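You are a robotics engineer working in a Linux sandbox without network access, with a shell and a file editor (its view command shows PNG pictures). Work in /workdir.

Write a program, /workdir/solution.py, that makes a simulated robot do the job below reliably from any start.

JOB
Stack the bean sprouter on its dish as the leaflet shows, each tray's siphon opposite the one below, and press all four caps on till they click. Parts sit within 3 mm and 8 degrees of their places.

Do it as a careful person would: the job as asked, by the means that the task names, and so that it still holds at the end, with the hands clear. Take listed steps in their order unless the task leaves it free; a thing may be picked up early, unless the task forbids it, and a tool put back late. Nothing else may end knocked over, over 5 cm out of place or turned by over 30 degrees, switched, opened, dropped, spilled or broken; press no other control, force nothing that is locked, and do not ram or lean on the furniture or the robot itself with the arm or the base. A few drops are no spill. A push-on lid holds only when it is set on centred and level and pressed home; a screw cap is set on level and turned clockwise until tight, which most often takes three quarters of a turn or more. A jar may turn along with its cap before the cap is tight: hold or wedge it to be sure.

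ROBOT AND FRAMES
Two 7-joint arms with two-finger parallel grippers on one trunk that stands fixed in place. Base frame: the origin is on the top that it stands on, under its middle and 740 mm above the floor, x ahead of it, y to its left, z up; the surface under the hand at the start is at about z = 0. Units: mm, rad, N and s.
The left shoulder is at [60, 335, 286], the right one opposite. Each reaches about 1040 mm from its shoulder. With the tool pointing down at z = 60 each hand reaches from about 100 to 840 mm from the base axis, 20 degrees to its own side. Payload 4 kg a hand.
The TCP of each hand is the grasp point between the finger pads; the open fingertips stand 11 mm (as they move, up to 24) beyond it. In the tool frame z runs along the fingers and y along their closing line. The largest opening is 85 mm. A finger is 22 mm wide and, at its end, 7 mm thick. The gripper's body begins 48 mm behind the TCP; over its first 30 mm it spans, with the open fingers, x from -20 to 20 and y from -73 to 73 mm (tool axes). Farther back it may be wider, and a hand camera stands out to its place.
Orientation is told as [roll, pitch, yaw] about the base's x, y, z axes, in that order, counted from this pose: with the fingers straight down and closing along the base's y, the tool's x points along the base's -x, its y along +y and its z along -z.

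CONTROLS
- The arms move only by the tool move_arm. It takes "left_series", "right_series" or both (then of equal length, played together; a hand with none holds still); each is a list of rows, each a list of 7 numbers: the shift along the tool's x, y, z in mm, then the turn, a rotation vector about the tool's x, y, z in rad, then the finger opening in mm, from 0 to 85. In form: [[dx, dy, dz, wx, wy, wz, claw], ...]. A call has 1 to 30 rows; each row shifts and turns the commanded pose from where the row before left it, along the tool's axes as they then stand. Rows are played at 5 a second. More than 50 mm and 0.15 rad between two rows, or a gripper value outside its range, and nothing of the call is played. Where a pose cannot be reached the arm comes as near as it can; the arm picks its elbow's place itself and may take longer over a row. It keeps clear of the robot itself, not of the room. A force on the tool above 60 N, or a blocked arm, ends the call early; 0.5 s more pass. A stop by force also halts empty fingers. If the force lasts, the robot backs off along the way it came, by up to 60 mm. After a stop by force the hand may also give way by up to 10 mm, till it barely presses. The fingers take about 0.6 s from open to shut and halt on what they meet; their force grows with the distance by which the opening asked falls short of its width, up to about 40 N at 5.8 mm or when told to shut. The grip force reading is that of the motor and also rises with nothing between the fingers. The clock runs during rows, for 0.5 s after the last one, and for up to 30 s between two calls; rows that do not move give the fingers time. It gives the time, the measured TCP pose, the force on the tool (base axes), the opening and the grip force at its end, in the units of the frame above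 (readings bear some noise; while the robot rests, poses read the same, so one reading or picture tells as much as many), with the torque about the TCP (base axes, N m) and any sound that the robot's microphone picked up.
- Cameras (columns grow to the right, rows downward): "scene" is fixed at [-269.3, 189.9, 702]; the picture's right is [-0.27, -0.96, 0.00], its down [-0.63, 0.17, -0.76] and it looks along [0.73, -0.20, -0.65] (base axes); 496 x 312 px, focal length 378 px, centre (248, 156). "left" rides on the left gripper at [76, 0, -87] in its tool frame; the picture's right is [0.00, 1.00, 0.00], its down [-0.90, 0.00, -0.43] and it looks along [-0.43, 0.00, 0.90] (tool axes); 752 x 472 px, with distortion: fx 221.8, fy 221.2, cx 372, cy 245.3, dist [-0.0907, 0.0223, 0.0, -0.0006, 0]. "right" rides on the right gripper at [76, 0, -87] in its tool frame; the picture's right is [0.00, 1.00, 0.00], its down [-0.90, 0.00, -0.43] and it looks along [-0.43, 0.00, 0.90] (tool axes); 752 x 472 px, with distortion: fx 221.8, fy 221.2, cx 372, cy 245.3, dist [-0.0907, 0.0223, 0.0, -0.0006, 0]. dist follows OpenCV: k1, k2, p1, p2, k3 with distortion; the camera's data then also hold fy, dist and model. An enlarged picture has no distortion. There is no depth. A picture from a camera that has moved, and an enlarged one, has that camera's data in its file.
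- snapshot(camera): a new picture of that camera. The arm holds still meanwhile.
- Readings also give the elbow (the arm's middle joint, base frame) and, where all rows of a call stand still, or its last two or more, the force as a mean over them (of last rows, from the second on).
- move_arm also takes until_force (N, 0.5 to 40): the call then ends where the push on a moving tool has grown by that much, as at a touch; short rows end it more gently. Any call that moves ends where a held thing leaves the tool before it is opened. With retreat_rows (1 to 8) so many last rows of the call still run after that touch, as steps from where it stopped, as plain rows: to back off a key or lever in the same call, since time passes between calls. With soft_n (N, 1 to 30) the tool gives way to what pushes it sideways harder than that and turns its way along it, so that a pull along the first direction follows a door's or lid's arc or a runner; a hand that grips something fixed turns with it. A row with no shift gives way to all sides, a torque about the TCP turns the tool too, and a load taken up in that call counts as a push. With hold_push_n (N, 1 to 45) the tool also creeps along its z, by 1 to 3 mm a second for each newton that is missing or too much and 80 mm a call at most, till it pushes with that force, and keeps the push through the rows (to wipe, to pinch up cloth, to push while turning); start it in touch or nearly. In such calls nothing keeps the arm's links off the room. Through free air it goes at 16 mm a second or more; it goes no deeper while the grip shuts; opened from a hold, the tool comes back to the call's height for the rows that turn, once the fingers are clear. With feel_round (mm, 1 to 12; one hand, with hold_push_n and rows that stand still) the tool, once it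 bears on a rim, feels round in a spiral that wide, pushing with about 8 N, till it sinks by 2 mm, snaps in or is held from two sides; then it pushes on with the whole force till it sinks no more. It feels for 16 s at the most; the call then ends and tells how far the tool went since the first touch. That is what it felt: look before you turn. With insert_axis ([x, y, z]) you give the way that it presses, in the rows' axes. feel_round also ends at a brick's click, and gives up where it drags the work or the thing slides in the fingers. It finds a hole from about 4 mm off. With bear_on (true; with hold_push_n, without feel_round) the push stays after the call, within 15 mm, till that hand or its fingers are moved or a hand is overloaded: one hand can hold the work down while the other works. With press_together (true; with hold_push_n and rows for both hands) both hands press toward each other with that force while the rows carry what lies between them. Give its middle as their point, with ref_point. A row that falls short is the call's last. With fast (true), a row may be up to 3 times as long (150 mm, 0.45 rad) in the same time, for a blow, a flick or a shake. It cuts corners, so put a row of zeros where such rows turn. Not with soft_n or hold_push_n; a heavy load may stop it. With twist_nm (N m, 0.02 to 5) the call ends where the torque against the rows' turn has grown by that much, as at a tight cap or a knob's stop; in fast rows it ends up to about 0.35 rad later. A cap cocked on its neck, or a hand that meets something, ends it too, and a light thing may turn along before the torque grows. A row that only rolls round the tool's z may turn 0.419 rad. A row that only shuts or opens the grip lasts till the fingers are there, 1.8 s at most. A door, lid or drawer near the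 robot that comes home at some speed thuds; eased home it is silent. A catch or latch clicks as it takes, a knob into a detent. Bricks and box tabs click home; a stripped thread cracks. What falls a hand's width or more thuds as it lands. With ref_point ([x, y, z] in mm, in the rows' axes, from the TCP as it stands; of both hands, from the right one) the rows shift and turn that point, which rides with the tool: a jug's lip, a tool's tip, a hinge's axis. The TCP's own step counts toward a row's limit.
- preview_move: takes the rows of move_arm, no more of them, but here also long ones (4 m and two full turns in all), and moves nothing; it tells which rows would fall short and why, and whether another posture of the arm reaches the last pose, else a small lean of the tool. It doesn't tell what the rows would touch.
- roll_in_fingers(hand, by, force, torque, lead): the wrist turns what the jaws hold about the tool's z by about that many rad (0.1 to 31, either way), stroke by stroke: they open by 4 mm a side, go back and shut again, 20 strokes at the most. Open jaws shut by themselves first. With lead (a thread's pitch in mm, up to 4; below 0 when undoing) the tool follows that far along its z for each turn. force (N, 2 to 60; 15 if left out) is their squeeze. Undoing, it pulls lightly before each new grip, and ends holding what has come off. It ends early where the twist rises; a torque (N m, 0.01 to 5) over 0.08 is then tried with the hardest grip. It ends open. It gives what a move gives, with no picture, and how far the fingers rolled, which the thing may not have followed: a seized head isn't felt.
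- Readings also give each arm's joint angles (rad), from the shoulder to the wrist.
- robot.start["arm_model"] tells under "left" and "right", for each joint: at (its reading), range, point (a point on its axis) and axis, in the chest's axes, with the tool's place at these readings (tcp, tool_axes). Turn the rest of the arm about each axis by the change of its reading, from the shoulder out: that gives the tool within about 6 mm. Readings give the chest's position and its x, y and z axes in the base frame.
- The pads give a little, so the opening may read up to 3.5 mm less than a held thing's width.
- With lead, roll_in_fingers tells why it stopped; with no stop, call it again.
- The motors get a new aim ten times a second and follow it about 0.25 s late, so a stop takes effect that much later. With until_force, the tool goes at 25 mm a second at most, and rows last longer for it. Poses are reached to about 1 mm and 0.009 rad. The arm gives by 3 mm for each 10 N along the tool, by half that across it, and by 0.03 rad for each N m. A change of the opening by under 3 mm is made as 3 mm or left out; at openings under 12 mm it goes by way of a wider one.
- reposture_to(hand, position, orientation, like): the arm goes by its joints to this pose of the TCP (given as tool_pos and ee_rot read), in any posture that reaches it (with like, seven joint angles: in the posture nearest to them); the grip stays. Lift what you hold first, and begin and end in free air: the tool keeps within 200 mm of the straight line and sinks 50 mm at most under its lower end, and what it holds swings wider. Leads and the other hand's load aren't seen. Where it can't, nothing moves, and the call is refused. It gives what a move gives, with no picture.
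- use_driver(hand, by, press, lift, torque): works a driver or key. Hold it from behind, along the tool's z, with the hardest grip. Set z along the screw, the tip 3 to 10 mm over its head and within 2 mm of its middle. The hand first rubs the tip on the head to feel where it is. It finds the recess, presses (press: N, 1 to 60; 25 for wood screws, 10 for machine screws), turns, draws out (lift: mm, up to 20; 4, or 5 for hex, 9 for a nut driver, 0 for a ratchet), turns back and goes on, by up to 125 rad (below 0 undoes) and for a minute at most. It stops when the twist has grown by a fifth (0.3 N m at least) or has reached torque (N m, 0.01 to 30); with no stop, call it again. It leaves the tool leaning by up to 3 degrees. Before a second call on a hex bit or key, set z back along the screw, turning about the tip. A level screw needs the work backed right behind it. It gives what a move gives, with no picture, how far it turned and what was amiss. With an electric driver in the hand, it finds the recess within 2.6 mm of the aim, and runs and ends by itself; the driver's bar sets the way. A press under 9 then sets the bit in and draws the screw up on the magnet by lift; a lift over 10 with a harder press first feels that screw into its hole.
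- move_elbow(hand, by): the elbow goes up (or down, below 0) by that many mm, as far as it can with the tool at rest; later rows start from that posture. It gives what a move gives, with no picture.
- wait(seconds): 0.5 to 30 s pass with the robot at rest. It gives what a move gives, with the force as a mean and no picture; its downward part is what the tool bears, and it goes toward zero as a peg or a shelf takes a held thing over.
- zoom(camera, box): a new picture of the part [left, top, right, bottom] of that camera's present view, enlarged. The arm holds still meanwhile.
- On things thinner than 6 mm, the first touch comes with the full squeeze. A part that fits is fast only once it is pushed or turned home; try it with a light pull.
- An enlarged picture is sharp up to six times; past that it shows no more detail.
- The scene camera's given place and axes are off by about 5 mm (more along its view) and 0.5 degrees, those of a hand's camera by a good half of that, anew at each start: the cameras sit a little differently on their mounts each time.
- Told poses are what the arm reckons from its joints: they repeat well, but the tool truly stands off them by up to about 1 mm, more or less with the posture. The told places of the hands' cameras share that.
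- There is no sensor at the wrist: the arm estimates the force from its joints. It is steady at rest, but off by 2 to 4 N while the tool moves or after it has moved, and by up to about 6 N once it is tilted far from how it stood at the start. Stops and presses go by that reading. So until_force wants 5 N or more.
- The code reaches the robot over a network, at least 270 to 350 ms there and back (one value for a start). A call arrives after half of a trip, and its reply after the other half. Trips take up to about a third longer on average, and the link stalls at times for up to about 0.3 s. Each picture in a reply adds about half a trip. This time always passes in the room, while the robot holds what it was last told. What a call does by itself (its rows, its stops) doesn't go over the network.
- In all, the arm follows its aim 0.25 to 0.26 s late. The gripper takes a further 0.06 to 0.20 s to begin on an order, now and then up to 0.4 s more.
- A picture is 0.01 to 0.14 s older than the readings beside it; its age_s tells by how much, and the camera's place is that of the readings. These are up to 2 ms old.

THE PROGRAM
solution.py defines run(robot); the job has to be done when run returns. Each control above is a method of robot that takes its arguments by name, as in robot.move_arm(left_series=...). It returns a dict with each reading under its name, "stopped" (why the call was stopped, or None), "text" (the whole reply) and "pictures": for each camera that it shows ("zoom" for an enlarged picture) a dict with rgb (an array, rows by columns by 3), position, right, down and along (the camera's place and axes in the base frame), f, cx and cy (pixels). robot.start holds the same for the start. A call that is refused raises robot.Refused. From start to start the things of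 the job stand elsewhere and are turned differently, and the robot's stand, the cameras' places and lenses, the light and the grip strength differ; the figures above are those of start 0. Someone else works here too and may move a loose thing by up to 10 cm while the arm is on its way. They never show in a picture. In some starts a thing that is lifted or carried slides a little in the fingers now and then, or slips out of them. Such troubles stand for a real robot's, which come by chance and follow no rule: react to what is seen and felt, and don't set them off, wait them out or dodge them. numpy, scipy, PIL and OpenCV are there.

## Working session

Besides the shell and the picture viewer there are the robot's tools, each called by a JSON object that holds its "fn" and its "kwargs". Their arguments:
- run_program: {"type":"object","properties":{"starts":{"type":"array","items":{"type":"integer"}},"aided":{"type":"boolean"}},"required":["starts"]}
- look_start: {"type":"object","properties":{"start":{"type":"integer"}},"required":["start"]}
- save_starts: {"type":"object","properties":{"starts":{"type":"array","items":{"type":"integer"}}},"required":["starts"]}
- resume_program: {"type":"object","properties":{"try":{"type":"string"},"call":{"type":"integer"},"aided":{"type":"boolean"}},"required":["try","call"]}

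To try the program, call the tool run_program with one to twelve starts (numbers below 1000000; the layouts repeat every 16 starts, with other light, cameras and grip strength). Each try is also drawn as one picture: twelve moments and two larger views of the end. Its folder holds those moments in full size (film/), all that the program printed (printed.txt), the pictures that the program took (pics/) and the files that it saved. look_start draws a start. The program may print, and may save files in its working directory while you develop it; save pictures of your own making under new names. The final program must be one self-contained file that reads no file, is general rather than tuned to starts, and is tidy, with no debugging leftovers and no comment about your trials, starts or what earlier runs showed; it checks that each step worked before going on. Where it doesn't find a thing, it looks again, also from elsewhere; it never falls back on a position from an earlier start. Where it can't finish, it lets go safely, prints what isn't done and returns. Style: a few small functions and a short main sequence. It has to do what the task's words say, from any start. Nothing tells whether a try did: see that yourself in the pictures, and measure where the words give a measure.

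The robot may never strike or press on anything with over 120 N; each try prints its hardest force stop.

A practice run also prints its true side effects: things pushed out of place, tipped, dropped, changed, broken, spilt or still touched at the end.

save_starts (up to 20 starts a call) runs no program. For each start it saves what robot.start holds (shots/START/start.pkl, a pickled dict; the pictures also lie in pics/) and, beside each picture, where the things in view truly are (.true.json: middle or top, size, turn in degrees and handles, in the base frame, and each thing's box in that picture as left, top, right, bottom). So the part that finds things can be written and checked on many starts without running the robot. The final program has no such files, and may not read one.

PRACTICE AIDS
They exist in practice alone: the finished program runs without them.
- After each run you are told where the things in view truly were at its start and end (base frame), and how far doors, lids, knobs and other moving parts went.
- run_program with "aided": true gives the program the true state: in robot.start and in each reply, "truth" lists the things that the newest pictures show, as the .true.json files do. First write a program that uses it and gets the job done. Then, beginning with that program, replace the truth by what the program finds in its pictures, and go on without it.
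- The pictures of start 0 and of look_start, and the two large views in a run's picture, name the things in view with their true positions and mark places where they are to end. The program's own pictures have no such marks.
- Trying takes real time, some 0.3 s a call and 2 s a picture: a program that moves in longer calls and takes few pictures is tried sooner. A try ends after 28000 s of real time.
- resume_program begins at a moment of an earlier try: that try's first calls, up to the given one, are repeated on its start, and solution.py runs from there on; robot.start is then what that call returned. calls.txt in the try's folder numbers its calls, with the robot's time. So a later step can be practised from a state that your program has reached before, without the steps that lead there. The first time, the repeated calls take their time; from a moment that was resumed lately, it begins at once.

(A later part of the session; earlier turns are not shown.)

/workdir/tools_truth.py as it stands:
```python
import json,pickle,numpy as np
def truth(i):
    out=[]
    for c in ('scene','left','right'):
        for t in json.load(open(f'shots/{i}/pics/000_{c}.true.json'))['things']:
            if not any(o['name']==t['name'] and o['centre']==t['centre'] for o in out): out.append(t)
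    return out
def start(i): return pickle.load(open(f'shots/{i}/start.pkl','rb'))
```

{"fn": "run_program", "kwargs": {"starts": [2]}}

```text
start 2: the program crashed; ended at 1 s after 2 calls; force stops 0; side effects: none; picture: runs/003_start2/film.png
truly, at the start (base frame, mm): drip dish middle [497.0, 65.0, 18.0], turned 72.0 degrees; sprouting tray middle [194.0, 88.0, 23.0], turned 89.0 degrees; sprouting tray middle [200.0, -150.0, 23.0], turned 4.0 degrees; sprouting tray middle [729.0, -128.0, 23.0], turned 170.0 degrees; sprouter lid middle [728.0, 186.0, 19.0], turned 148.0 degrees; siphon cap middle [404.0, -160.0, 11.0], turned 4.0 degrees; siphon cap middle [446.0, -148.0, 11.0], turned 80.0 degrees; siphon cap middle [771.0, 45.0, 11.0], turned -65.0 degrees; vent cap middle [854.0, -80.0, 9.0], turned 122.0 degrees; leaflet middle [478.0, -335.0, 133.0], turned -180.0 degrees
truly, at the end (base frame, mm): drip dish middle [497.0, 65.0, 18.0], turned 72.0 degrees; sprouting tray middle [194.0, 88.0, 23.0], turned 89.0 degrees; sprouting tray middle [200.0, -150.0, 23.0], turned 4.0 degrees; sprouting tray middle [729.0, -128.0, 23.0], turned 170.0 degrees; sprouter lid middle [728.0, 186.0, 19.0], turned 148.0 degrees; siphon cap middle [404.0, -160.0, 11.0], turned 4.0 degrees; siphon cap middle [446.0, -148.0, 11.0], turned 80.0 degrees; siphon cap middle [771.0, 45.0, 11.0], turned -65.0 degrees; vent cap middle [854.0, -80.0, 9.0], turned 122.0 degrees; leaflet middle [478.0, -335.0, 133.0], turned -180.0 degrees
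1.95 times; it has an f, cx and cy of its own
{'position': array([1348. ,  331.9,  426.2]), 'right': array([-0.2905,  0.9569,  0.    ]), 'down': array([ 0.324 ,  0.0984, -0.9409]), 'along': array([-0.9003, -0.2734, -0.3386]), 'f': 803.3, 'cx': 483.6, 'cy': 196.9, 'age_s': 0.11} (312, 496, 3)
Traceback (most recent call last):
  File "solution.py", line 4, in run
    r=robot.zoom(camera='scene',box=b); print(r['pictures']['zoom']['rgb'].shape, r['t'])
                                                                                  ~^^^^^
KeyError: 't'
```

```bash
cd /workdir; cat > solution.py <<'E'
def run(robot):
    r=robot.zoom(camera='scene',box=[0,55,180,215]); print(r['text'])
    for b in ([5,65,90,130],[70,60,160,130],[15,110,100,175],[80,100,170,170],[40,145,130,215],[75,195,165,255],[230,225,320,285],[205,165,290,215],[175,122,250,165],[85,235,205,290]):
        r=robot.zoom(camera='scene',box=b); print(r['pictures']['zoom']['rgb'].shape)
E
```

```text
(no output)
```

{"fn": "run_program", "kwargs": {"starts": [2], "aided": true}}

```text
start 2: the program ran to its end; ended at 5 s after 11 calls; force stops 0; side effects: none; picture: runs/004_start2/film.png
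truly, at the start (base frame, mm): drip dish middle [497.0, 65.0, 18.0], turned 72.0 degrees; sprouting tray middle [194.0, 88.0, 23.0], turned 89.0 degrees; sprouting tray middle [200.0, -150.0, 23.0], turned 4.0 degrees; sprouting tray middle [729.0, -128.0, 23.0], turned 170.0 degrees; sprouter lid middle [728.0, 186.0, 19.0], turned 148.0 degrees; siphon cap middle [404.0, -160.0, 11.0], turned 4.0 degrees; siphon cap middle [446.0, -148.0, 11.0], turned 80.0 degrees; siphon cap middle [771.0, 45.0, 11.0], turned -65.0 degrees; vent cap middle [854.0, -80.0, 9.0], turned 122.0 degrees; leaflet middle [478.0, -335.0, 133.0], turned -180.0 degrees
truly, at the end (base frame, mm): drip dish middle [497.0, 65.0, 18.0], turned 72.0 degrees; sprouting tray middle [194.0, 88.0, 23.0], turned 89.0 degrees; sprouting tray middle [200.0, -150.0, 23.0], turned 4.0 degrees; sprouting tray middle [729.0, -128.0, 23.0], turned 170.0 degrees; sprouter lid middle [728.0, 186.0, 19.0], turned 148.0 degrees; siphon cap middle [404.0, -160.0, 11.0], turned 4.0 degrees; siphon cap middle [446.0, -148.0, 11.0], turned 80.0 degrees; siphon cap middle [771.0, 45.0, 11.0], turned -65.0 degrees; vent cap middle [854.0, -80.0, 9.0], turned 122.0 degrees; leaflet middle [478.0, -335.0, 133.0], turned -180.0 degrees
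1.95 times; it has an f, cx and cy of its own
(312, 496, 3)
(312, 496, 3)
(312, 496, 3)
(312, 496, 3)
(312, 496, 3)
(312, 496, 3)
(312, 496, 3)
(312, 496, 3)
(312, 496, 3)
(312, 496, 3)
```

```bash
cd /workdir; ls runs/004_start2 runs/004_start2/pics | head -50; cat > mont.py <<'E'
import sys,cv2,numpy as np
def mont(files,out,cols=3,scale=1.0,label=True):
    ims=[cv2.imread(f) if isinstance(f,str) else f for f in files]
    ims=[cv2.resize(i,None,fx=scale,fy=scale,interpolation=cv2.INTER_AREA if scale<1 else cv2.INTER_CUBIC) for i in ims]
    H=max(i.shape[0] for i in ims);W=max(i.shape[1] for i in ims)
    rows=(len(ims)+cols-1)//cols
    M=np.zeros((rows*H,cols*W,3),np.uint8)
    for k,i in enumerate(ims):
        if label and isinstance(files[k],str): cv2.putText(i,files[k].split('/')[-1][:-4],(3,14),0,.45,(255,0,255),1)
        M[k//cols*H:k//cols*H+i.shape[0],k%cols*W:k%cols*W+i.shape[1]]=i
    cv2.imwrite(out,M)
if __name__=='__main__':
    mont(sys.argv[4:],sys.argv[1],int(sys.argv[2]),float(sys.argv[3]))
E
python3 mont.py pics/m.png 3 1.3 runs/004_start2/pics/*zoom*.png
```

```text
runs/004_start2:
calls.txt
film
film.png
pics
printed.txt
solution.py

runs/004_start2/pics:
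000_left.json
000_left.png
000_right.json
000_right.png
000_scene.json
000_scene.png
001_zoom.json
001_zoom.png
002_zoom.json
002_zoom.png
003_zoom.json
003_zoom.png
004_zoom.json
004_zoom.png
005_zoom.json
005_zoom.png
006_zoom.json
006_zoom.png
007_zoom.json
007_zoom.png
008_zoom.json
008_zoom.png
009_zoom.json
009_zoom.png
010_zoom.json
010_zoom.png
011_zoom.json
011_zoom.png
```

View /workdir/pics/m.png

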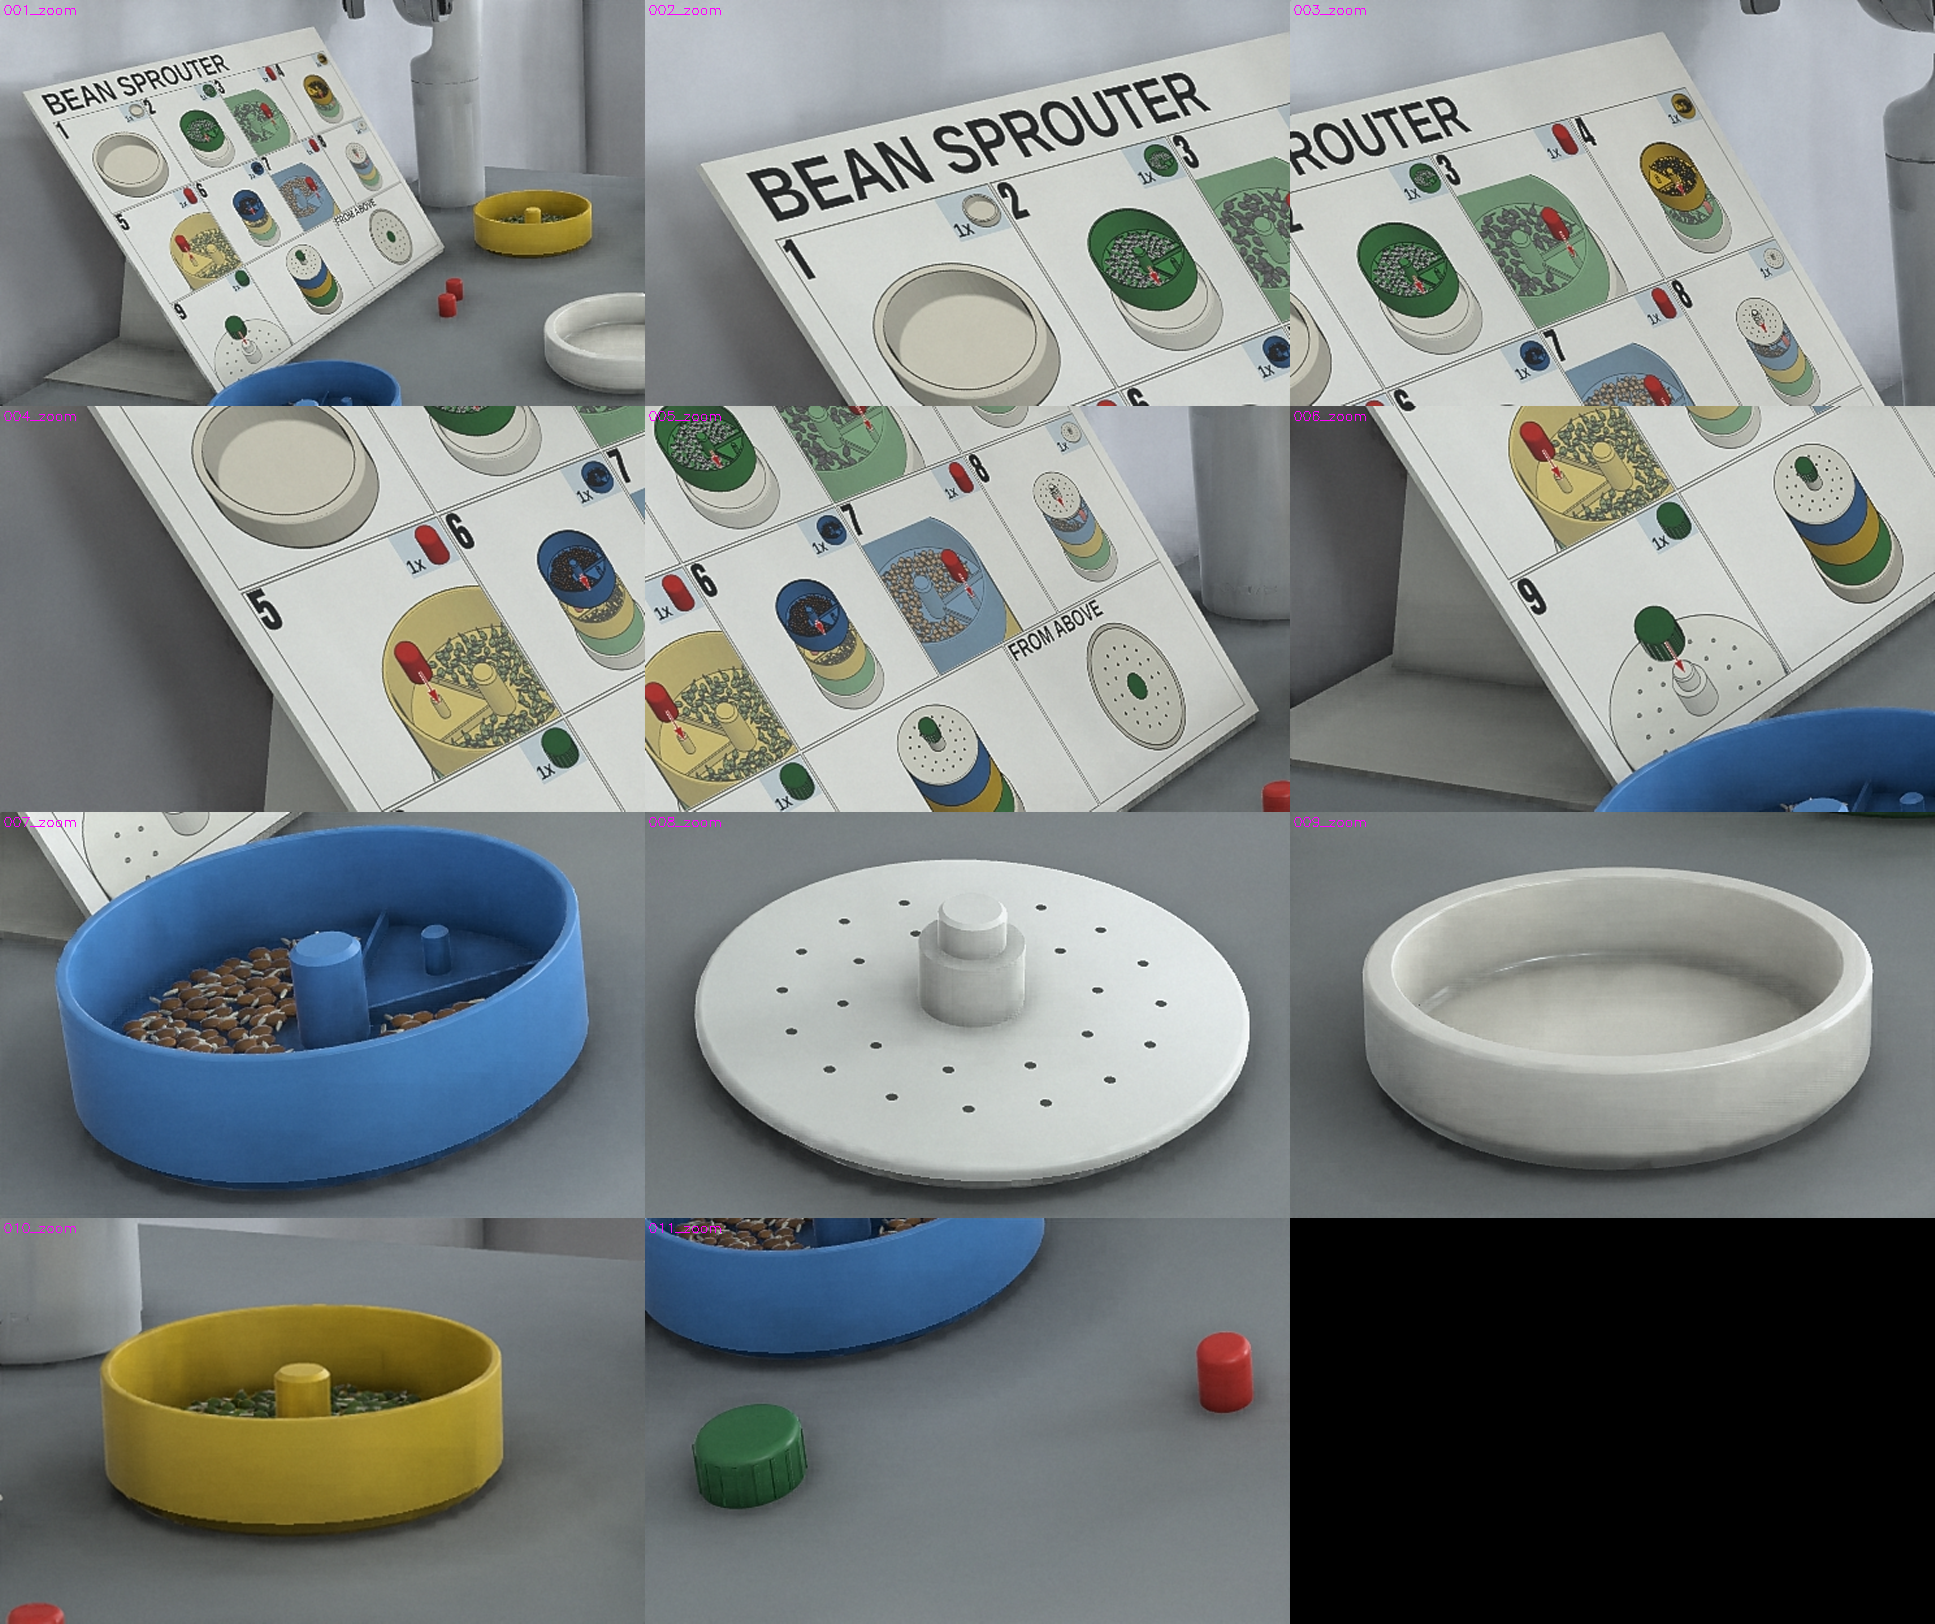

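```bash
cd /workdir; cat > leaf.py <<'E'
from tools_truth import *
import cv2
from mont import mont
def proj(p,P):
    d=P-p['position']; x=d@p['right'];y=d@p['down'];z=d@p['along']
    a,b=x/z,y/z
    if 'dist' in p:
        k1,k2,p1,p2,k3=p['dist'];r=a*a+b*b;s=1+k1*r+k2*r*r
        a,b=a*s+2*p1*a*b+p2*(r+2*a*a),b*s+p1*(r+2*b*b)+2*p2*a*b
    return np.stack([p['cx']+p['f']*a,p['cy']+p.get('fy',p['f'])*b],-1)
out=[]
for i in range(16):
    s=start(i);L=[t for t in truth(i) if t['name']=='leaflet'][0]
    a=np.radians(L['yaw']);u=np.array([np.cos(a),np.sin(a),0]);v=np.array([-u[1],u[0],0])
    U,V=np.meshgrid(np.linspace(-220,220,330),np.linspace(1.03,-.03,240))
    P=np.array([*L['centre'][:2],0])+U[...,None]*u+(V*150-92)[...,None]*v+(V*262)[...,None]*np.array([0,0,1.])
    cam='scene' if i not in (3,4,6,7,8,9,12,13,11) else {3:'right',4:'right',6:'left',7:'left',8:'right',9:'right',12:'right',13:'right',11:'right'}[i]
    m=proj(s['pictures'][cam],P).astype(np.float32)
    im=cv2.remap(s['pictures'][cam]['rgb'][...,::-1].copy(),m[...,0],m[...,1],cv2.INTER_CUBIC); cv2.putText(im,str(i),(2,20),0,.7,(255,0,255),2);out.append(im)
mont(out,'pics/m.png',4)
E
python3 leaf.py
cat > solution.py <<'E'
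import numpy as np, time
from scipy.spatial.transform import Rotation as Rot
DOWN=np.diag([-1.,1,-1])
def pose(r,h): return np.array(r[h+'_tool_pos']),Rot.from_euler('xyz',r[h+'_ee_rot']).as_matrix()@DOWN
def yawR(y): return Rot.from_euler('z',y).as_matrix()@DOWN
def run(robot):
    st={'r':robot.start}
    def go(h,p,R,g,**k):
        p0,R0=pose(st['r'],h)
        w=Rot.from_matrix(R0.T@R).as_rotvec(); d=np.array(p)-p0
        n=int(max(1,np.ceil(np.linalg.norm(d)/40),np.ceil(np.linalg.norm(w)/.14)))
        rows=[[*((R0@Rot.from_rotvec(w*i/n).as_matrix()).T@d/n),*(w/n),g] for i in range(n)]
        rows=[[float(x) for x in r] for r in rows]
        t=time.time()
        r=robot.move_arm(**{h+'_series':rows},**k); st['r']=r
        print('GO',h,p,n,'->',r[h+'_tool_pos'],r[h+'_ee_rot'],r[h+'_joint angles'],r[h+'_elbow'],r['stopped'],list(r.get('pictures',{})),round(time.time()-t,2))
        return r
    r=go('left',[497,65,250],yawR(0),85); print(r['text']); print([k for k in r])
    r=robot.preview_move(left_series=[[-600,0,0,0,0,0,85],[0,0,0,0,0,3,85]]); print(r)
    r=robot.preview_move(left_series=[[50,0,0,0,0,0,85]]); print(r)
    r=robot.snapshot(camera='left'); print(r['text'],[k for k in r])
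    go('left',[497,65,130],yawR(0),85)
    r=robot.snapshot(camera='left')
    r=robot.zoom(camera='left',box=[250,120,500,330]); print(r['text'])
    go('left',[194,88,250],yawR(0),85)
    go('left',[194,88,130],yawR(0),85)
    r=robot.snapshot(camera='left')
    r=robot.zoom(camera='left',box=[250,120,500,330])
    go('left',[194,88,130],yawR(1.5),85)
    r=robot.zoom(camera='left',box=[250,120,500,330])
    go('left',[300,200,300],yawR(0),85)
    r=robot.reposture_to(hand='left',position=[450,200,300],orientation=[0,0,1.5],like=[0.3,0.3,0,1.5,0,1.3,0]); print(r['text']); st['r']=r
    go('left',[600,200,300],yawR(1.5),85)
    go('left',[600,0,300],yawR(1.5),85)
    go('left',[450,200,300],yawR(1.5),85)
    r=robot.snapshot(camera='left')
    r=robot.move_elbow(hand='left',by=-50); print(r['text'])
E
```

```text
(no output)
```

View /workdir/pics/m.png

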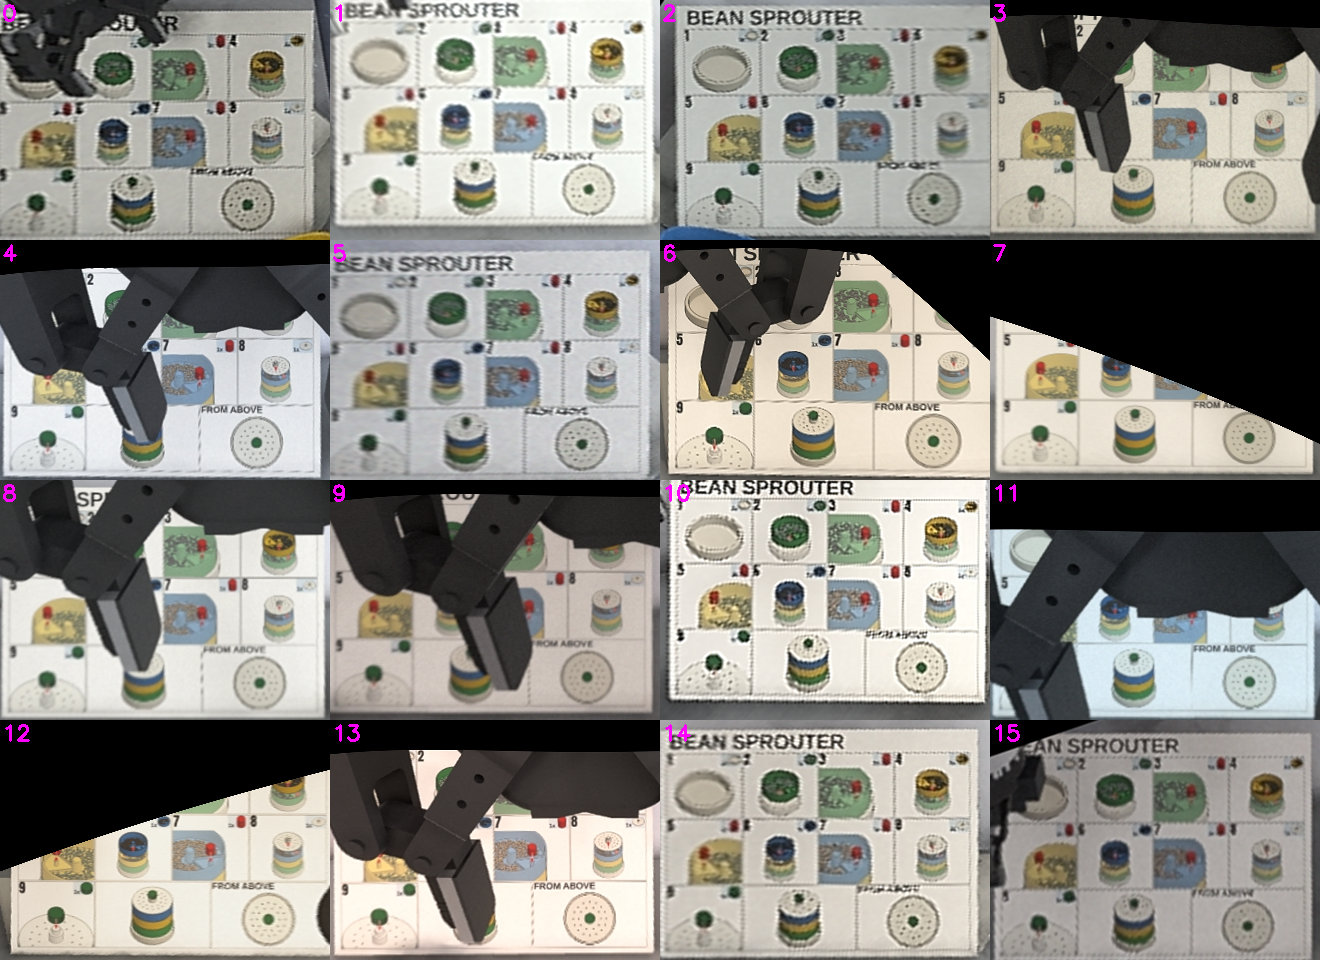

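{"fn": "run_program", "kwargs": {"starts": [2], "aided": true}}

```text
start 2: the program ran to its end; ended at 30 s after 20 calls; force stops 0; side effects: none; picture: runs/005_start2/film.png
truly, at the start (base frame, mm): drip dish middle [497.0, 65.0, 18.0], turned 72.0 degrees; sprouting tray middle [194.0, 88.0, 23.0], turned 89.0 degrees; sprouting tray middle [200.0, -150.0, 23.0], turned 4.0 degrees; sprouting tray middle [729.0, -128.0, 23.0], turned 170.0 degrees; sprouter lid middle [728.0, 186.0, 19.0], turned 148.0 degrees; siphon cap middle [404.0, -160.0, 11.0], turned 4.0 degrees; siphon cap middle [446.0, -148.0, 11.0], turned 80.0 degrees; siphon cap middle [771.0, 45.0, 11.0], turned -65.0 degrees; vent cap middle [854.0, -80.0, 9.0], turned 122.0 degrees; leaflet middle [478.0, -335.0, 133.0], turned -180.0 degrees
truly, at the end (base frame, mm): drip dish middle [497.0, 65.0, 18.0], turned 72.0 degrees; sprouting tray middle [194.0, 88.0, 23.0], turned 89.0 degrees; sprouting tray middle [200.0, -150.0, 23.0], turned 4.0 degrees; sprouting tray middle [729.0, -128.0, 23.0], turned 170.0 degrees; sprouter lid middle [728.0, 186.0, 19.0], turned 148.0 degrees; siphon cap middle [404.0, -160.0, 11.0], turned 4.0 degrees; siphon cap middle [446.0, -148.0, 11.0], turned 80.0 degrees; siphon cap middle [771.0, 45.0, 11.0], turned -65.0 degrees; vent cap middle [854.0, -80.0, 9.0], turned 122.0 degrees; leaflet middle [478.0, -335.0, 133.0], turned -180.0 degrees
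O left [194, 88, 250] 9 -> [195.3, 89.7, 251.0] [-0.004, -0.002, -0.007] [-0.284, 0.101, -1.403, 2.037, 0.113, 1.086, 1.979] [92.1, 350.0, 705.0] None [] 2.53
GO left [194, 88, 130] 4 -> [192.8, 87.9, 129.5] [0.0, 0.007, 0.006] [0.269, 0.405, -1.002, 2.274, 0.522, 0.712, 1.492] [217.9, 295.0, 675.1] None [] 1.17
GO left [194, 88, 130] 11 -> [194.5, 88.4, 129.8] [-0.003, -0.004, 1.501] [0.579, 0.284, -0.581, 2.281, 0.269, 0.641, 0.281] [159.1, 273.0, 690.9] None [] 2.49
GO left [300, 200, 300] 11 -> [301.3, 200.4, 299.6] [-0.007, -0.002, -0.009] [-0.908, 0.442, -1.854, 1.92, 0.429, 1.363, 2.087] [157.1, 476.0, 669.2] None [] 2.46
t: 21.4
left_tool_pos: [450.0, 199.9, 299.5]
left_ee_rot: [0.002, 0.002, 1.503]
left_contact_force: [-0.2, 0.0, 0.0]
left_moment: [-0.09, 0.12, 0.08]
left_finger_gap: 85.1
left_finger_force: 0.0
left_joint angles: [-0.297, 0.38, -0.876, 1.557, 0.297, 1.344, 1.028]
left_elbow: [203.1, 381.9, 678.1]
right_tool_pos: [416.5, -195.0, 307.5]
right_ee_rot: [0.0, 0.0, 0.0]
right_contact_force: [-1.0, 0.6, -0.5]
right_moment: [-0.08, -0.16, 0.01]
right_finger_gap: 85.1
right_finger_force: 0.0
right_joint angles: [-0.293, 0.281, -0.846, 1.63, 0.216, 1.328, 2.555]
right_elbow: [165.1, -370.2, 690.9]
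chest position: [-0.1, 0.2, 285.8]
chest axes: [[1.0, 0.0, 0.0], [0.0, 1.0, 0.0], [0.0, 0.0, 1.0]]
GO left [600, 200, 300] 4 -> [600.3, 199.8, 300.4] [0.002, 0.0, 1.501] [-0.087, 0.716, -0.745, 1.0, 0.461, 1.576, 1.121] [330.9, 361.0, 606.0] None [] 1.29
GO left [600, 0, 300] 5 -> [599.1, -0.3, 299.6] [0.0, -0.005, 1.503] [0.408, 0.93, -0.639, 0.508, 0.515, 1.784, 0.93] [370.0, 202.9, 540.1] None [] 1.54
GO left [450, 200, 300] 7 -> [450.6, 201.3, 299.4] [-0.002, 0.002, 1.492] [-0.278, 0.367, -0.834, 1.562, 0.278, 1.333, 1.061] [199.0, 377.1, 680.2] None [] 1.47
t: 29.9
left_tool_pos: [451.0, 200.9, 299.2]
left_ee_rot: [-0.002, 0.004, 1.492]
left_contact_force: [0.9, 0.3, -0.4]
left_moment: [-0.08, 0.16, -0.04]
left_finger_gap: 85.1
left_finger_force: 0.0
left_joint angles: [-0.501, 0.62, -1.398, 1.553, 0.611, 1.482, 0.731]
left_elbow: [265.1, 454.1, 631.9]
right_tool_pos: [416.5, -194.9, 307.6]
right_ee_rot: [0.0, 0.0, 0.0]
right_contact_force: [-1.3, 0.4, -0.6]
right_moment: [-0.07, -0.23, -0.02]
right_finger_gap: 85.1
right_finger_force: 0.1
right_joint angles: [-0.293, 0.281, -0.846, 1.63, 0.216, 1.328, 2.555]
right_elbow: [165.0, -370.1, 690.8]
chest position: [-0.1, 0.2, 285.8]
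chest axes: [[1.0, 0.0, 0.0], [0.0, 1.0, 0.0], [0.0, 0.0, 1.0]]
```

```bash
cd /workdir; cut -c1-900 runs/005_start2/printed.txt | grep -v '^right_\|^chest' | head -32; cat runs/005_start2/calls.txt | cut -c1-150 | head -8; ls runs/005_start2/pics/*.png; python3 mont.py pics/m.png 3 0.85 runs/005_start2/pics/00[1-9]*.png runs/005_start2/pics/01*.png
```

```text
GO left [497, 65, 250] 5 -> [496.3, 64.7, 250.0] [0.002, 0.0, 0.002] [0.049, 0.702, -0.951, 1.321, 0.564, 1.396, 2.162] [328.1, 325.2, 610.9] None [] 1.53
t: 1.8
left_tool_pos: [496.3, 64.7, 250.0]
left_ee_rot: [0.002, 0.0, 0.002]
left_contact_force: [0.4, 1.3, -0.4]
left_moment: [-0.41, 0.23, 0.08]
left_finger_gap: 85.1
left_finger_force: 0.1
left_joint angles: [0.049, 0.702, -0.951, 1.321, 0.564, 1.396, 2.162]
left_elbow: [328.1, 325.2, 610.9]
left joints allow a turn about the tool's z of: [1.222, -6.283]
['stopped', 'text', 't', 'left_tool_pos', 'left_ee_rot', 'left_contact_force', 'left_moment', 'left_finger_gap', 'left_finger_force', 'left_joint angles', 'left_elbow', 'right_tool_pos', 'right_ee_rot', 'right_contact_force', 'right_moment', 'right_finger_gap', 'right_finger_force', 'right_joint angles', 'right_elbow', "left joints allow a turn about the tool's z of", 'chest position', 'chest axes', 'truth', 'pictures']
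{'stopped': None, 'text': 'left hand would fall short: row 1, 2 (row 1: joint 4 at its end (1 is at the shoulder); short by 407.0 mm and 0.0 rad; no clear posture reaches the last pose from here)', 'left hand would fall short': 'row 1, 2 (row 1: joint 4 at its end (1 is at the shoulder); short by 407.0 mm and 0.0 rad; no clear posture reaches the last pose from here)', 'truth': [{'name': 'drip dish', 'centre': [497.0, 65.0, 18.0], 'size': [158.0, 158.0, 36.0], 'yaw': 72.0, 'tilt': 0, 'foot_top_z': [0.0, 36.0]}, {'name': 'sprouting tray', 'centre': [194.0, 88.0, 23.0], 'size': [146.0, 146.0, 45.0], 'yaw': 89.0, 'tilt': 0, 'foot_top_z': [0.0, 45.0]}, {'name': 'sprouting tray', 'centre': [200.0, -150.0, 23.0], 'size': [146.0, 146.0, 45.0], 'yaw': 4.0, 'tilt': 0, 'foot_top_z': [0.0, 45.0]}, {'name': 'sprouting tray', 'centre': [729.0, -128.0, 23.0], 'size': [146.0, 146.0, 45.0], 'yaw': 170.0
{'stopped': None, 'text': 'every row is in reach', 'every row is in reach': '', 'truth': [{'name': 'drip dish', 'centre': [497.0, 65.0, 18.0], 'size': [158.0, 158.0, 36.0], 'yaw': 72.0, 'tilt': 0, 'foot_top_z': [0.0, 36.0]}, {'name': 'sprouting tray', 'centre': [194.0, 88.0, 23.0], 'size': [146.0, 146.0, 45.0], 'yaw': 89.0, 'tilt': 0, 'foot_top_z': [0.0, 45.0]}, {'name': 'sprouting tray', 'centre': [200.0, -150.0, 23.0], 'size': [146.0, 146.0, 45.0], 'yaw': 4.0, 'tilt': 0, 'foot_top_z': [0.0, 45.0]}, {'name': 'sprouting tray', 'centre': [729.0, -128.0, 23.0], 'size': [146.0, 146.0, 45.0], 'yaw': 170.0, 'tilt': 0, 'foot_top_z': [0.0, 45.0]}, {'name': 'sprouter lid', 'centre': [728.0, 186.0, 19.0], 'size': [146.0, 146.0, 38.0], 'yaw': 148.0, 'tilt': 0, 'foot_top_z': [0.0, 38.0]}, {'name': 'siphon cap', 'centre': [404.0, -160.0, 11.0], 'size': [18.0, 18.0, 21.0], 'yaw': 4.0, 'tilt': 0, 'foo
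taken ['stopped', 'text', 'taken', 'truth', 'pictures']
GO left [497, 65, 130] 4 -> [496.8, 64.9, 129.3] [0.0, -0.001, 0.002] [0.068, 0.827, -0.862, 1.518, 0.674, 1.112, 2.065] [365.9, 316.8, 574.0] None [] 1.23
2.13 times; it has an f, cx and cy of its own
GO left [194, 88, 250] 9 -> [195.3, 89.7, 251.0] [-0.004, -0.002, -0.007] [-0.284, 0.101, -1.403, 2.037, 0.113, 1.086, 1.979] [92.1, 350.0, 705.0] None [] 2.53
GO left [194, 88, 130] 4 -> [192.8, 87.9, 129.5] [0.0, 0.007, 0.006] [0.269, 0.405, -1.002, 2.274, 0.522, 0.712, 1.492] [217.9, 295.0, 675.1] None [] 1.17
GO left [194, 88, 130] 11 -> [194.5, 88.4, 129.8] [-0.003, -0.004, 1.501] [0.579, 0.284, -0.581, 2.281, 0.269, 0.641, 0.281] [159.1, 273.0, 690.9] None [] 2.49
GO left [300, 200, 300] 11 -> [301.3, 200.4, 299.6] [-0.007, -0.002, -0.009] [-0.908, 0.442, -1.854, 1.92, 0.429, 1.363, 2.087] [157.1, 476.0, 669.2] None [] 2.46
t: 21.4
left_tool_pos: [450.0, 199.9, 299.5]
left_ee_rot: [0.002, 0.002, 1.503]
left_contact_force: [-0.2, 0.0, 0.0]
left_moment: [-0.09, 0.12, 0.08]
left_finger_gap: 85.1
left_finger_force: 0.0
left_joint angles: [-0.297, 0.38, -0.876, 1.557, 0.297, 1.344, 1.028]
left_elbow: [203.1, 381.9, 678.1]
GO left [600, 200, 300] 4 -> [600.3, 199.8, 300.4] [0.002, 0.0, 1.501] [-0.087, 0.716, -0.745, 1.0, 0.461, 1.576, 1.121] [330.9, 361.0, 606.0] None [] 1.29
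GO left [600, 0, 300] 5 -> [599.1, -0.3, 299.6] [0.0, -0.005, 1.503] [0.408, 0.93, -0.639, 0.508, 0.515, 1.784, 0.93] [370.0, 202.9, 540.1] None [] 1.54
1 1.8 s move_arm
2 2.1 s preview_move
3 2.5 s preview_move
4 2.8 s snapshot
5 4.5 s move_arm
6 4.8 s snapshot
7 5.3 s zoom
8 8.3 s move_arm
runs/005_start2/pics/000_left.png
runs/005_start2/pics/000_right.png
runs/005_start2/pics/000_scene.png
runs/005_start2/pics/004_left.png
runs/005_start2/pics/006_left.png
runs/005_start2/pics/007_zoom.png
runs/005_start2/pics/011_left.png
runs/005_start2/pics/012_zoom.png
runs/005_start2/pics/015_zoom.png
runs/005_start2/pics/023_left.png
```

View /workdir/pics/m.png

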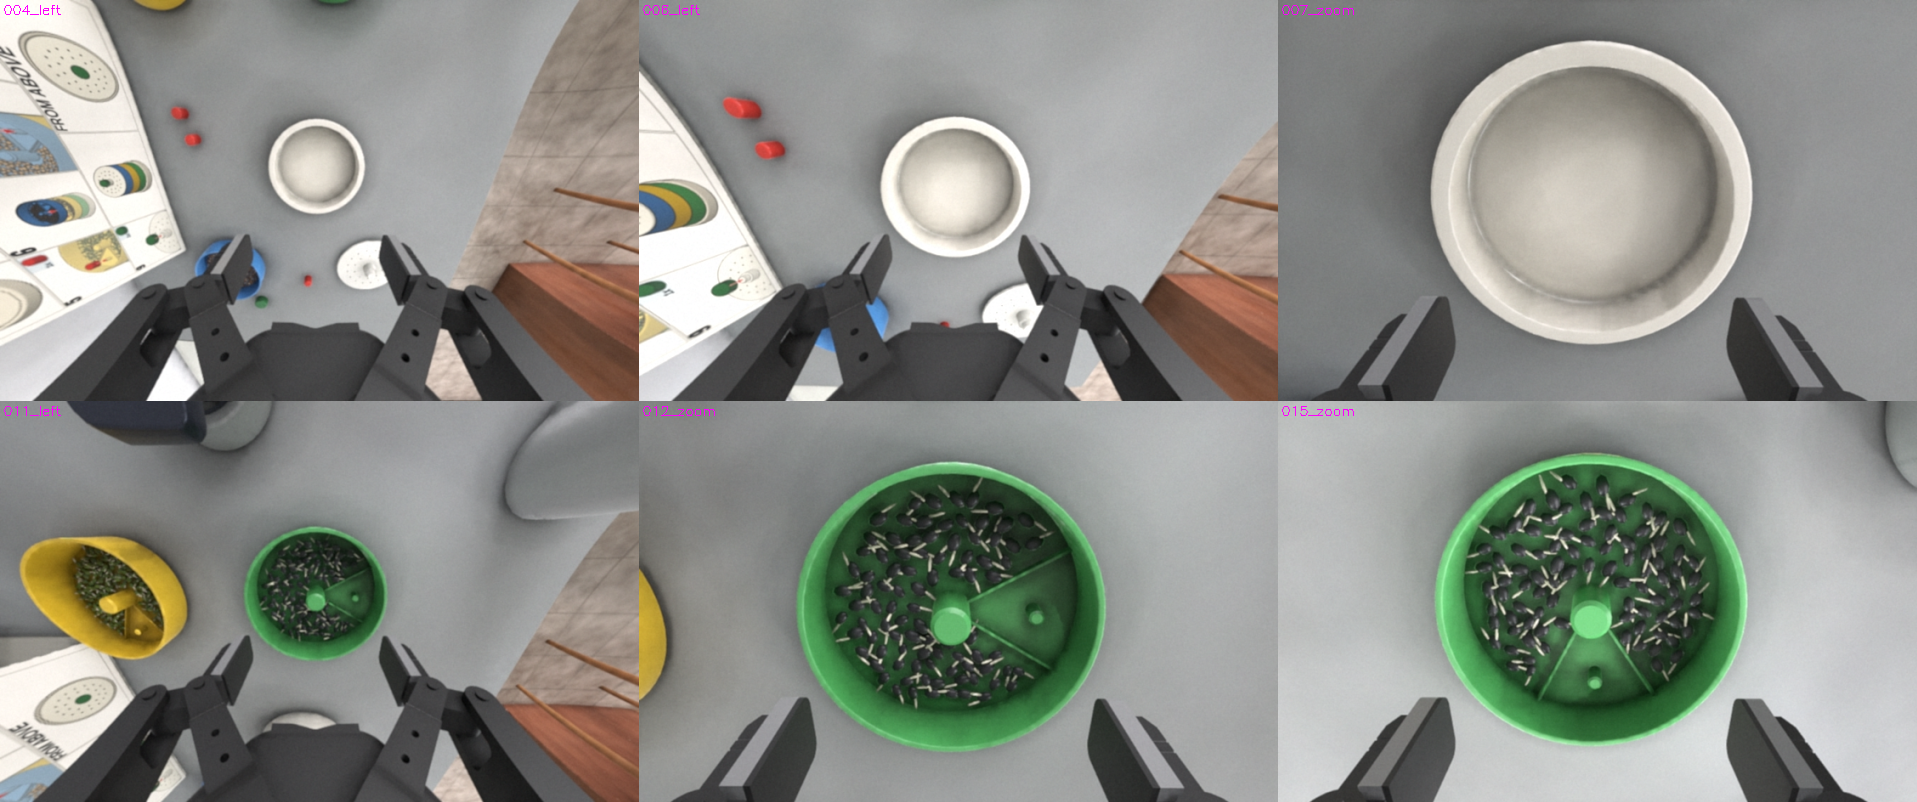

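```bash
cd /workdir; cat > kin.py <<'E'
import numpy as np
from scipy.spatial.transform import Rotation as Rot
DOWN=np.diag([-1.,1,-1])
def rotv(w):
    t=np.linalg.norm(w)
    if t<1e-12: return np.eye(3)
    k=w/t;K=np.array([[0,-k[2],k[1]],[k[2],0,-k[0]],[-k[1],k[0],0]])
    return np.eye(3)+np.sin(t)*K+(1-np.cos(t))*K@K
class Arm:
    def __init__(s,start,h):
        m=start['arm_model'][h];c=np.array(start['chest position'])
        s.q0=np.array(m['at']);s.P=np.array(m['point'])+c;s.A=np.array(m['axis']);s.A/=np.linalg.norm(s.A,axis=1)[:,None]
        s.tcp=np.array(m['tcp'])+c;s.R=np.array(m['tool_axes']).T;s.rng=np.array(m['range'])
    def fk(s,q):
        R=np.eye(3);t=np.zeros(3);P=[];A=[]
        for i in range(7):
            p=R@s.P[i]+t;a=R@s.A[i];P.append(p);A.append(a)
            D=rotv(a*(q[i]-s.q0[i]));R=D@R;t=D@(t-p)+p
        return R@s.tcp+t,R@s.R,np.array(P),np.array(A)
    def ik(s,q,p,R,W=np.ones(7),it=4):
        q=np.array(q,float)
        for _ in range(it):
            p0,R0,P,A=s.fk(q)
            e=np.r_[(p-p0)/1000,Rot.from_matrix(R@R0.T).as_rotvec()]
            J=np.r_[np.cross(A,p0-P).T/1000,A.T]*W
            q+=W*(J.T@np.linalg.solve(J@J.T+1e-6*np.eye(6),e))
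        return q
    def swivel(s,q):
        _,_,P,_=s.fk(q);S,E,W=P[1],P[3],P[5];u=(W-S)/np.linalg.norm(W-S)
        up=np.array([0,0,1.])-u*u[2];up/=np.linalg.norm(up);left=np.cross(up,u)
        return np.degrees(np.arctan2((E-S)@left,(E-S)@up))
E
python3 -c "
from kin import *;from tools_truth import *
np.set_printoptions(precision=3,suppress=True)
s=start(2);a=Arm(s,'left');q=a.q0
yawR=lambda y:Rot.from_euler('z',y).as_matrix()@DOWN
D=[([497,65,250],0,[0.049, 0.702, -0.951, 1.321, 0.564, 1.396, 2.162]),([497,65,130],0,[0.068, 0.827, -0.862, 1.518, 0.674, 1.112, 2.065]),([194,88,250],0,[-0.284, 0.101, -1.403, 2.037, 0.113, 1.086, 1.979]),([194,88,130],0,[0.269, 0.405, -1.002, 2.274, 0.522, 0.712, 1.492]),([194,88,130],1.5,[0.579, 0.284, -0.581, 2.281, 0.269, 0.641, 0.281]),([300,200,300],0,[-0.908, 0.442, -1.854, 1.92, 0.429, 1.363, 2.087]),([450,200,300],1.5,[-0.297, 0.38, -0.876, 1.557, 0.297, 1.344, 1.028]),([600,200,300],1.5,[-0.087, 0.716, -0.745, 1.0, 0.461, 1.576, 1.121]),([600,0,300],1.5,[0.408, 0.93, -0.639, 0.508, 0.515, 1.784, 0.93]),([450,200,300],1.5,[-0.278, 0.367, -0.834, 1.562, 0.278, 1.333, 1.061])]
print(a.swivel(q))
for p,y,qt in D:
    p0,R0,_,_=a.fk(q);w=Rot.from_matrix(R0.T@yawR(y)).as_rotvec();qq=q
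    for t in np.linspace(0,1,30): qq=a.ik(qq,p0+t*(p-p0),R0@rotv(w*t))
    print(p,y,qq,np.array(qt),round(a.swivel(qq),1),round(a.swivel(qt),1),a.fk(qt)[0]); q=np.array(qt)
for i in range(16):
    s=start(i);print(i,[ (round(Arm(s,h).swivel(Arm(s,h).q0)),s[h+'_joint angles'],s[h+'_elbow']) for h in('left','right')])
"
python3 - <<'E'
from tools_truth import *
import cv2
from mont import mont
exec(open('leaf.py').read().split('out=[]')[0])
out=[]
for i,box in ((8,(50,0,250,260)),(3,(230,30,400,200)),(9,(0,130,200,312)),(6,(290,40,496,312)),(7,(340,40,496,180)),(5,(0,0,170,220)),(2,(230,0,330,140)),(11,(330,0,496,180))):
    p=start(i)['pictures']['scene'];k=min(460/(box[2]-box[0]),520/(box[3]-box[1]))
    im=cv2.resize(p['rgb'][box[1]:box[3],box[0]:box[2],::-1].copy(),None,fx=k,fy=k,interpolation=cv2.INTER_CUBIC)
    q=lambda P:tuple(int(x) for x in (proj(p,np.array(P,float))-box[:2])*k)
    for z in range(0,1000,100):
        cv2.line(im,q([0,0,z]),q([0,0,z+100]),(0,0,255),1);cv2.circle(im,q([0,0,z]),3,(0,0,255),-1)
    cv2.line(im,q([0,0,0]),q([100,0,0]),(0,255,0),1);cv2.line(im,q([0,0,0]),q([0,100,0]),(255,0,0),1)
    cv2.putText(im,str(i),(2,20),0,.7,(255,0,255),2);out.append(im)
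mont(out,'pics/m.png',4)
E
```

```text
23.92428658371453
[497, 65, 250] 0 [ 0.047  0.704 -0.956  1.318  0.567  1.399  2.163] [ 0.049  0.702 -0.951  1.321  0.564  1.396  2.162] 37.0 36.7 [496.193  65.046 249.388]
[497, 65, 130] 0 [ 0.064  0.83  -0.869  1.515  0.678  1.118  2.064] [ 0.068  0.827 -0.862  1.518  0.674  1.112  2.065] 36.5 36.1 [496.54   64.995 129.21 ]
[194, 88, 250] 0 [-0.218  0.105 -1.348  2.034  0.115  1.087  1.96 ] [-0.284  0.101 -1.403  2.037  0.113  1.086  1.979] 7.2 7.0 [194.902  89.854 250.885]
[194, 88, 130] 0 [ 0.272  0.403 -1.001  2.273  0.529  0.714  1.491] [ 0.269  0.405 -1.002  2.274  0.522  0.712  1.492] 22.1 22.2 [192.538  88.264 129.556]
[194, 88, 130] 1.5 [ 0.574  0.283 -0.584  2.281  0.261  0.639  0.291] [ 0.579  0.284 -0.581  2.281  0.269  0.641  0.281] 10.4 10.4 [194.773  88.773 129.603]
[300, 200, 300] 0 [-0.078 -0.057 -0.53   1.93  -0.03   1.26   2.699] [-0.908  0.442 -1.854  1.92   0.429  1.363  2.087] -2.8 36.7 [301.32  199.956 299.992]
[450, 200, 300] 1.5 [-0.366  0.424 -1.009  1.555  0.364  1.365  0.964] [-0.297  0.38  -0.876  1.557  0.297  1.344  1.028] 26.0 21.2 [450.136 200.605 300.076]
[600, 200, 300] 1.5 [-0.095  0.717 -0.762  1.005  0.471  1.573  1.115] [-0.087  0.716 -0.745  1.     0.461  1.576  1.121] 32.2 31.5 [599.894 199.913 299.949]
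[600, 0, 300] 1.5 [ 0.402  0.936 -0.667  0.503  0.535  1.788  0.929] [ 0.408  0.93  -0.639  0.508  0.515  1.784  0.93 ] 35.7 34.1 [599.19    0.485 299.779]
[450, 200, 300] 1.5 [-0.257  0.362 -0.81   1.558  0.267  1.336  1.058] [-0.278  0.367 -0.834  1.562  0.278  1.333  1.061] 19.1 19.7 [450.816 202.269 299.238]
0 [(15, [0.031, 0.356, -0.635, 1.475, 0.211, 1.381, 2.466], [202.9, 331.8, 682.1]), (26, [0.892, 0.405, 1.143, 1.768, -0.391, 1.223, -2.782], [175.0, -203.1, 670.1])]
1 [(14, [-0.038, 0.314, -0.641, 1.543, 0.19, 1.349, 2.522], [185.9, 341.0, 686.8]), (-29, [-0.33, 0.513, -0.942, 1.438, 0.417, 1.398, 2.524], [249.0, -403.0, 655.1])]
2 [(24, [-0.553, 0.326, -1.189, 1.574, 0.305, 1.445, 2.485], [164.9, 406.0, 686.1]), (-16, [-0.293, 0.281, -0.846, 1.628, 0.216, 1.328, 2.555], [165.1, -370.2, 690.9])]
3 [(-28, [0.567, 0.414, 1.114, 1.503, -0.372, 1.457, -2.587], [212.3, 244.1, 669.2]), (-2, [0.777, 0.41, -0.049, 1.534, 0.021, 1.197, 2.313], [183.2, -216.1, 671.9])]
4 [(32, [-0.691, 0.463, -1.203, 1.539, 0.433, 1.44, 2.608], [194.9, 454.0, 665.1]), (-15, [0.23, 0.466, -0.494, 1.524, 0.23, 1.213, 2.382], [242.9, -292.9, 663.1])]
5 [(30, [-0.559, 0.468, -1.089, 1.513, 0.417, 1.412, 2.588], [211.9, 434.9, 663.9]), (-16, [0.002, 0.382, -0.648, 1.606, 0.239, 1.234, 2.449], [212.9, -336.1, 678.1])]
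6 [(13, [0.105, 0.382, -0.517, 1.621, 0.195, 1.187, 2.48], [213.9, 320.2, 676.8]), (-52, [-0.822, 0.681, -1.553, 1.632, 0.682, 1.511, 2.368], [227.9, -528.2, 616.9])]
7 [(21, [-0.33, 0.36, -0.951, 1.693, 0.309, 1.248, 2.452], [193.0, 384.0, 682.1]), (-16, [-0.274, 0.293, -0.836, 1.641, 0.223, 1.307, 2.541], [171.0, -369.0, 690.2])]
8 [(44, [-0.661, 0.548, -1.538, 1.653, 0.55, 1.484, 2.217], [222.1, 470.0, 647.9]), (-11, [0.253, 0.375, -0.412, 1.393, 0.148, 1.405, 2.478], [208.2, -298.2, 677.8])]
9 [(9, [-0.15, 0.213, -0.588, 1.698, 0.124, 1.265, 2.677], [142.9, 349.1, 698.1]), (-18, [-0.124, 0.365, -0.763, 1.628, 0.264, 1.253, 2.452], [203.9, -355.0, 679.9])]
10 [(5, [-0.017, 0.152, -0.391, 1.616, 0.059, 1.386, 2.761], [121.0, 337.1, 702.0]), (-16, [0.054, 0.398, -0.628, 1.548, 0.243, 1.274, 2.424], [220.1, -328.2, 674.9])]
11 [(-15, [-0.12, 0.368, 0.606, 1.306, -0.206, 1.529, -2.44], [213.1, 355.0, 677.0]), (0, [0.906, 0.501, 0.014, 1.388, -0.007, 1.253, 2.248], [189.1, -174.1, 655.0])]
12 [(14, [0.002, 0.325, -0.62, 1.504, 0.19, 1.372, 2.506], [190.8, 335.9, 686.1]), (-26, [-0.623, 0.374, -1.237, 1.747, 0.368, 1.286, 2.44], [175.1, -424.1, 680.1])]
13 [(11, [-0.171, 0.36, -0.456, 1.639, 0.169, 1.182, 2.817], [202.1, 361.0, 680.9]), (-15, [0.091, 0.412, -0.578, 1.599, 0.236, 1.199, 2.428], [225.1, -321.0, 672.9])]
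14 [(8, [-0.134, 0.18, -0.567, 1.545, 0.098, 1.445, 2.704], [130.0, 346.0, 699.9]), (-18, [-0.094, 0.367, -0.754, 1.58, 0.258, 1.299, 2.447], [205.1, -351.0, 680.0])]
15 [(15, [-0.126, 0.319, -0.712, 1.628, 0.216, 1.276, 2.517], [186.0, 352.9, 687.1]), (-17, [-0.297, 0.279, -0.874, 1.543, 0.215, 1.421, 2.55], [164.1, -370.0, 692.1])]
```

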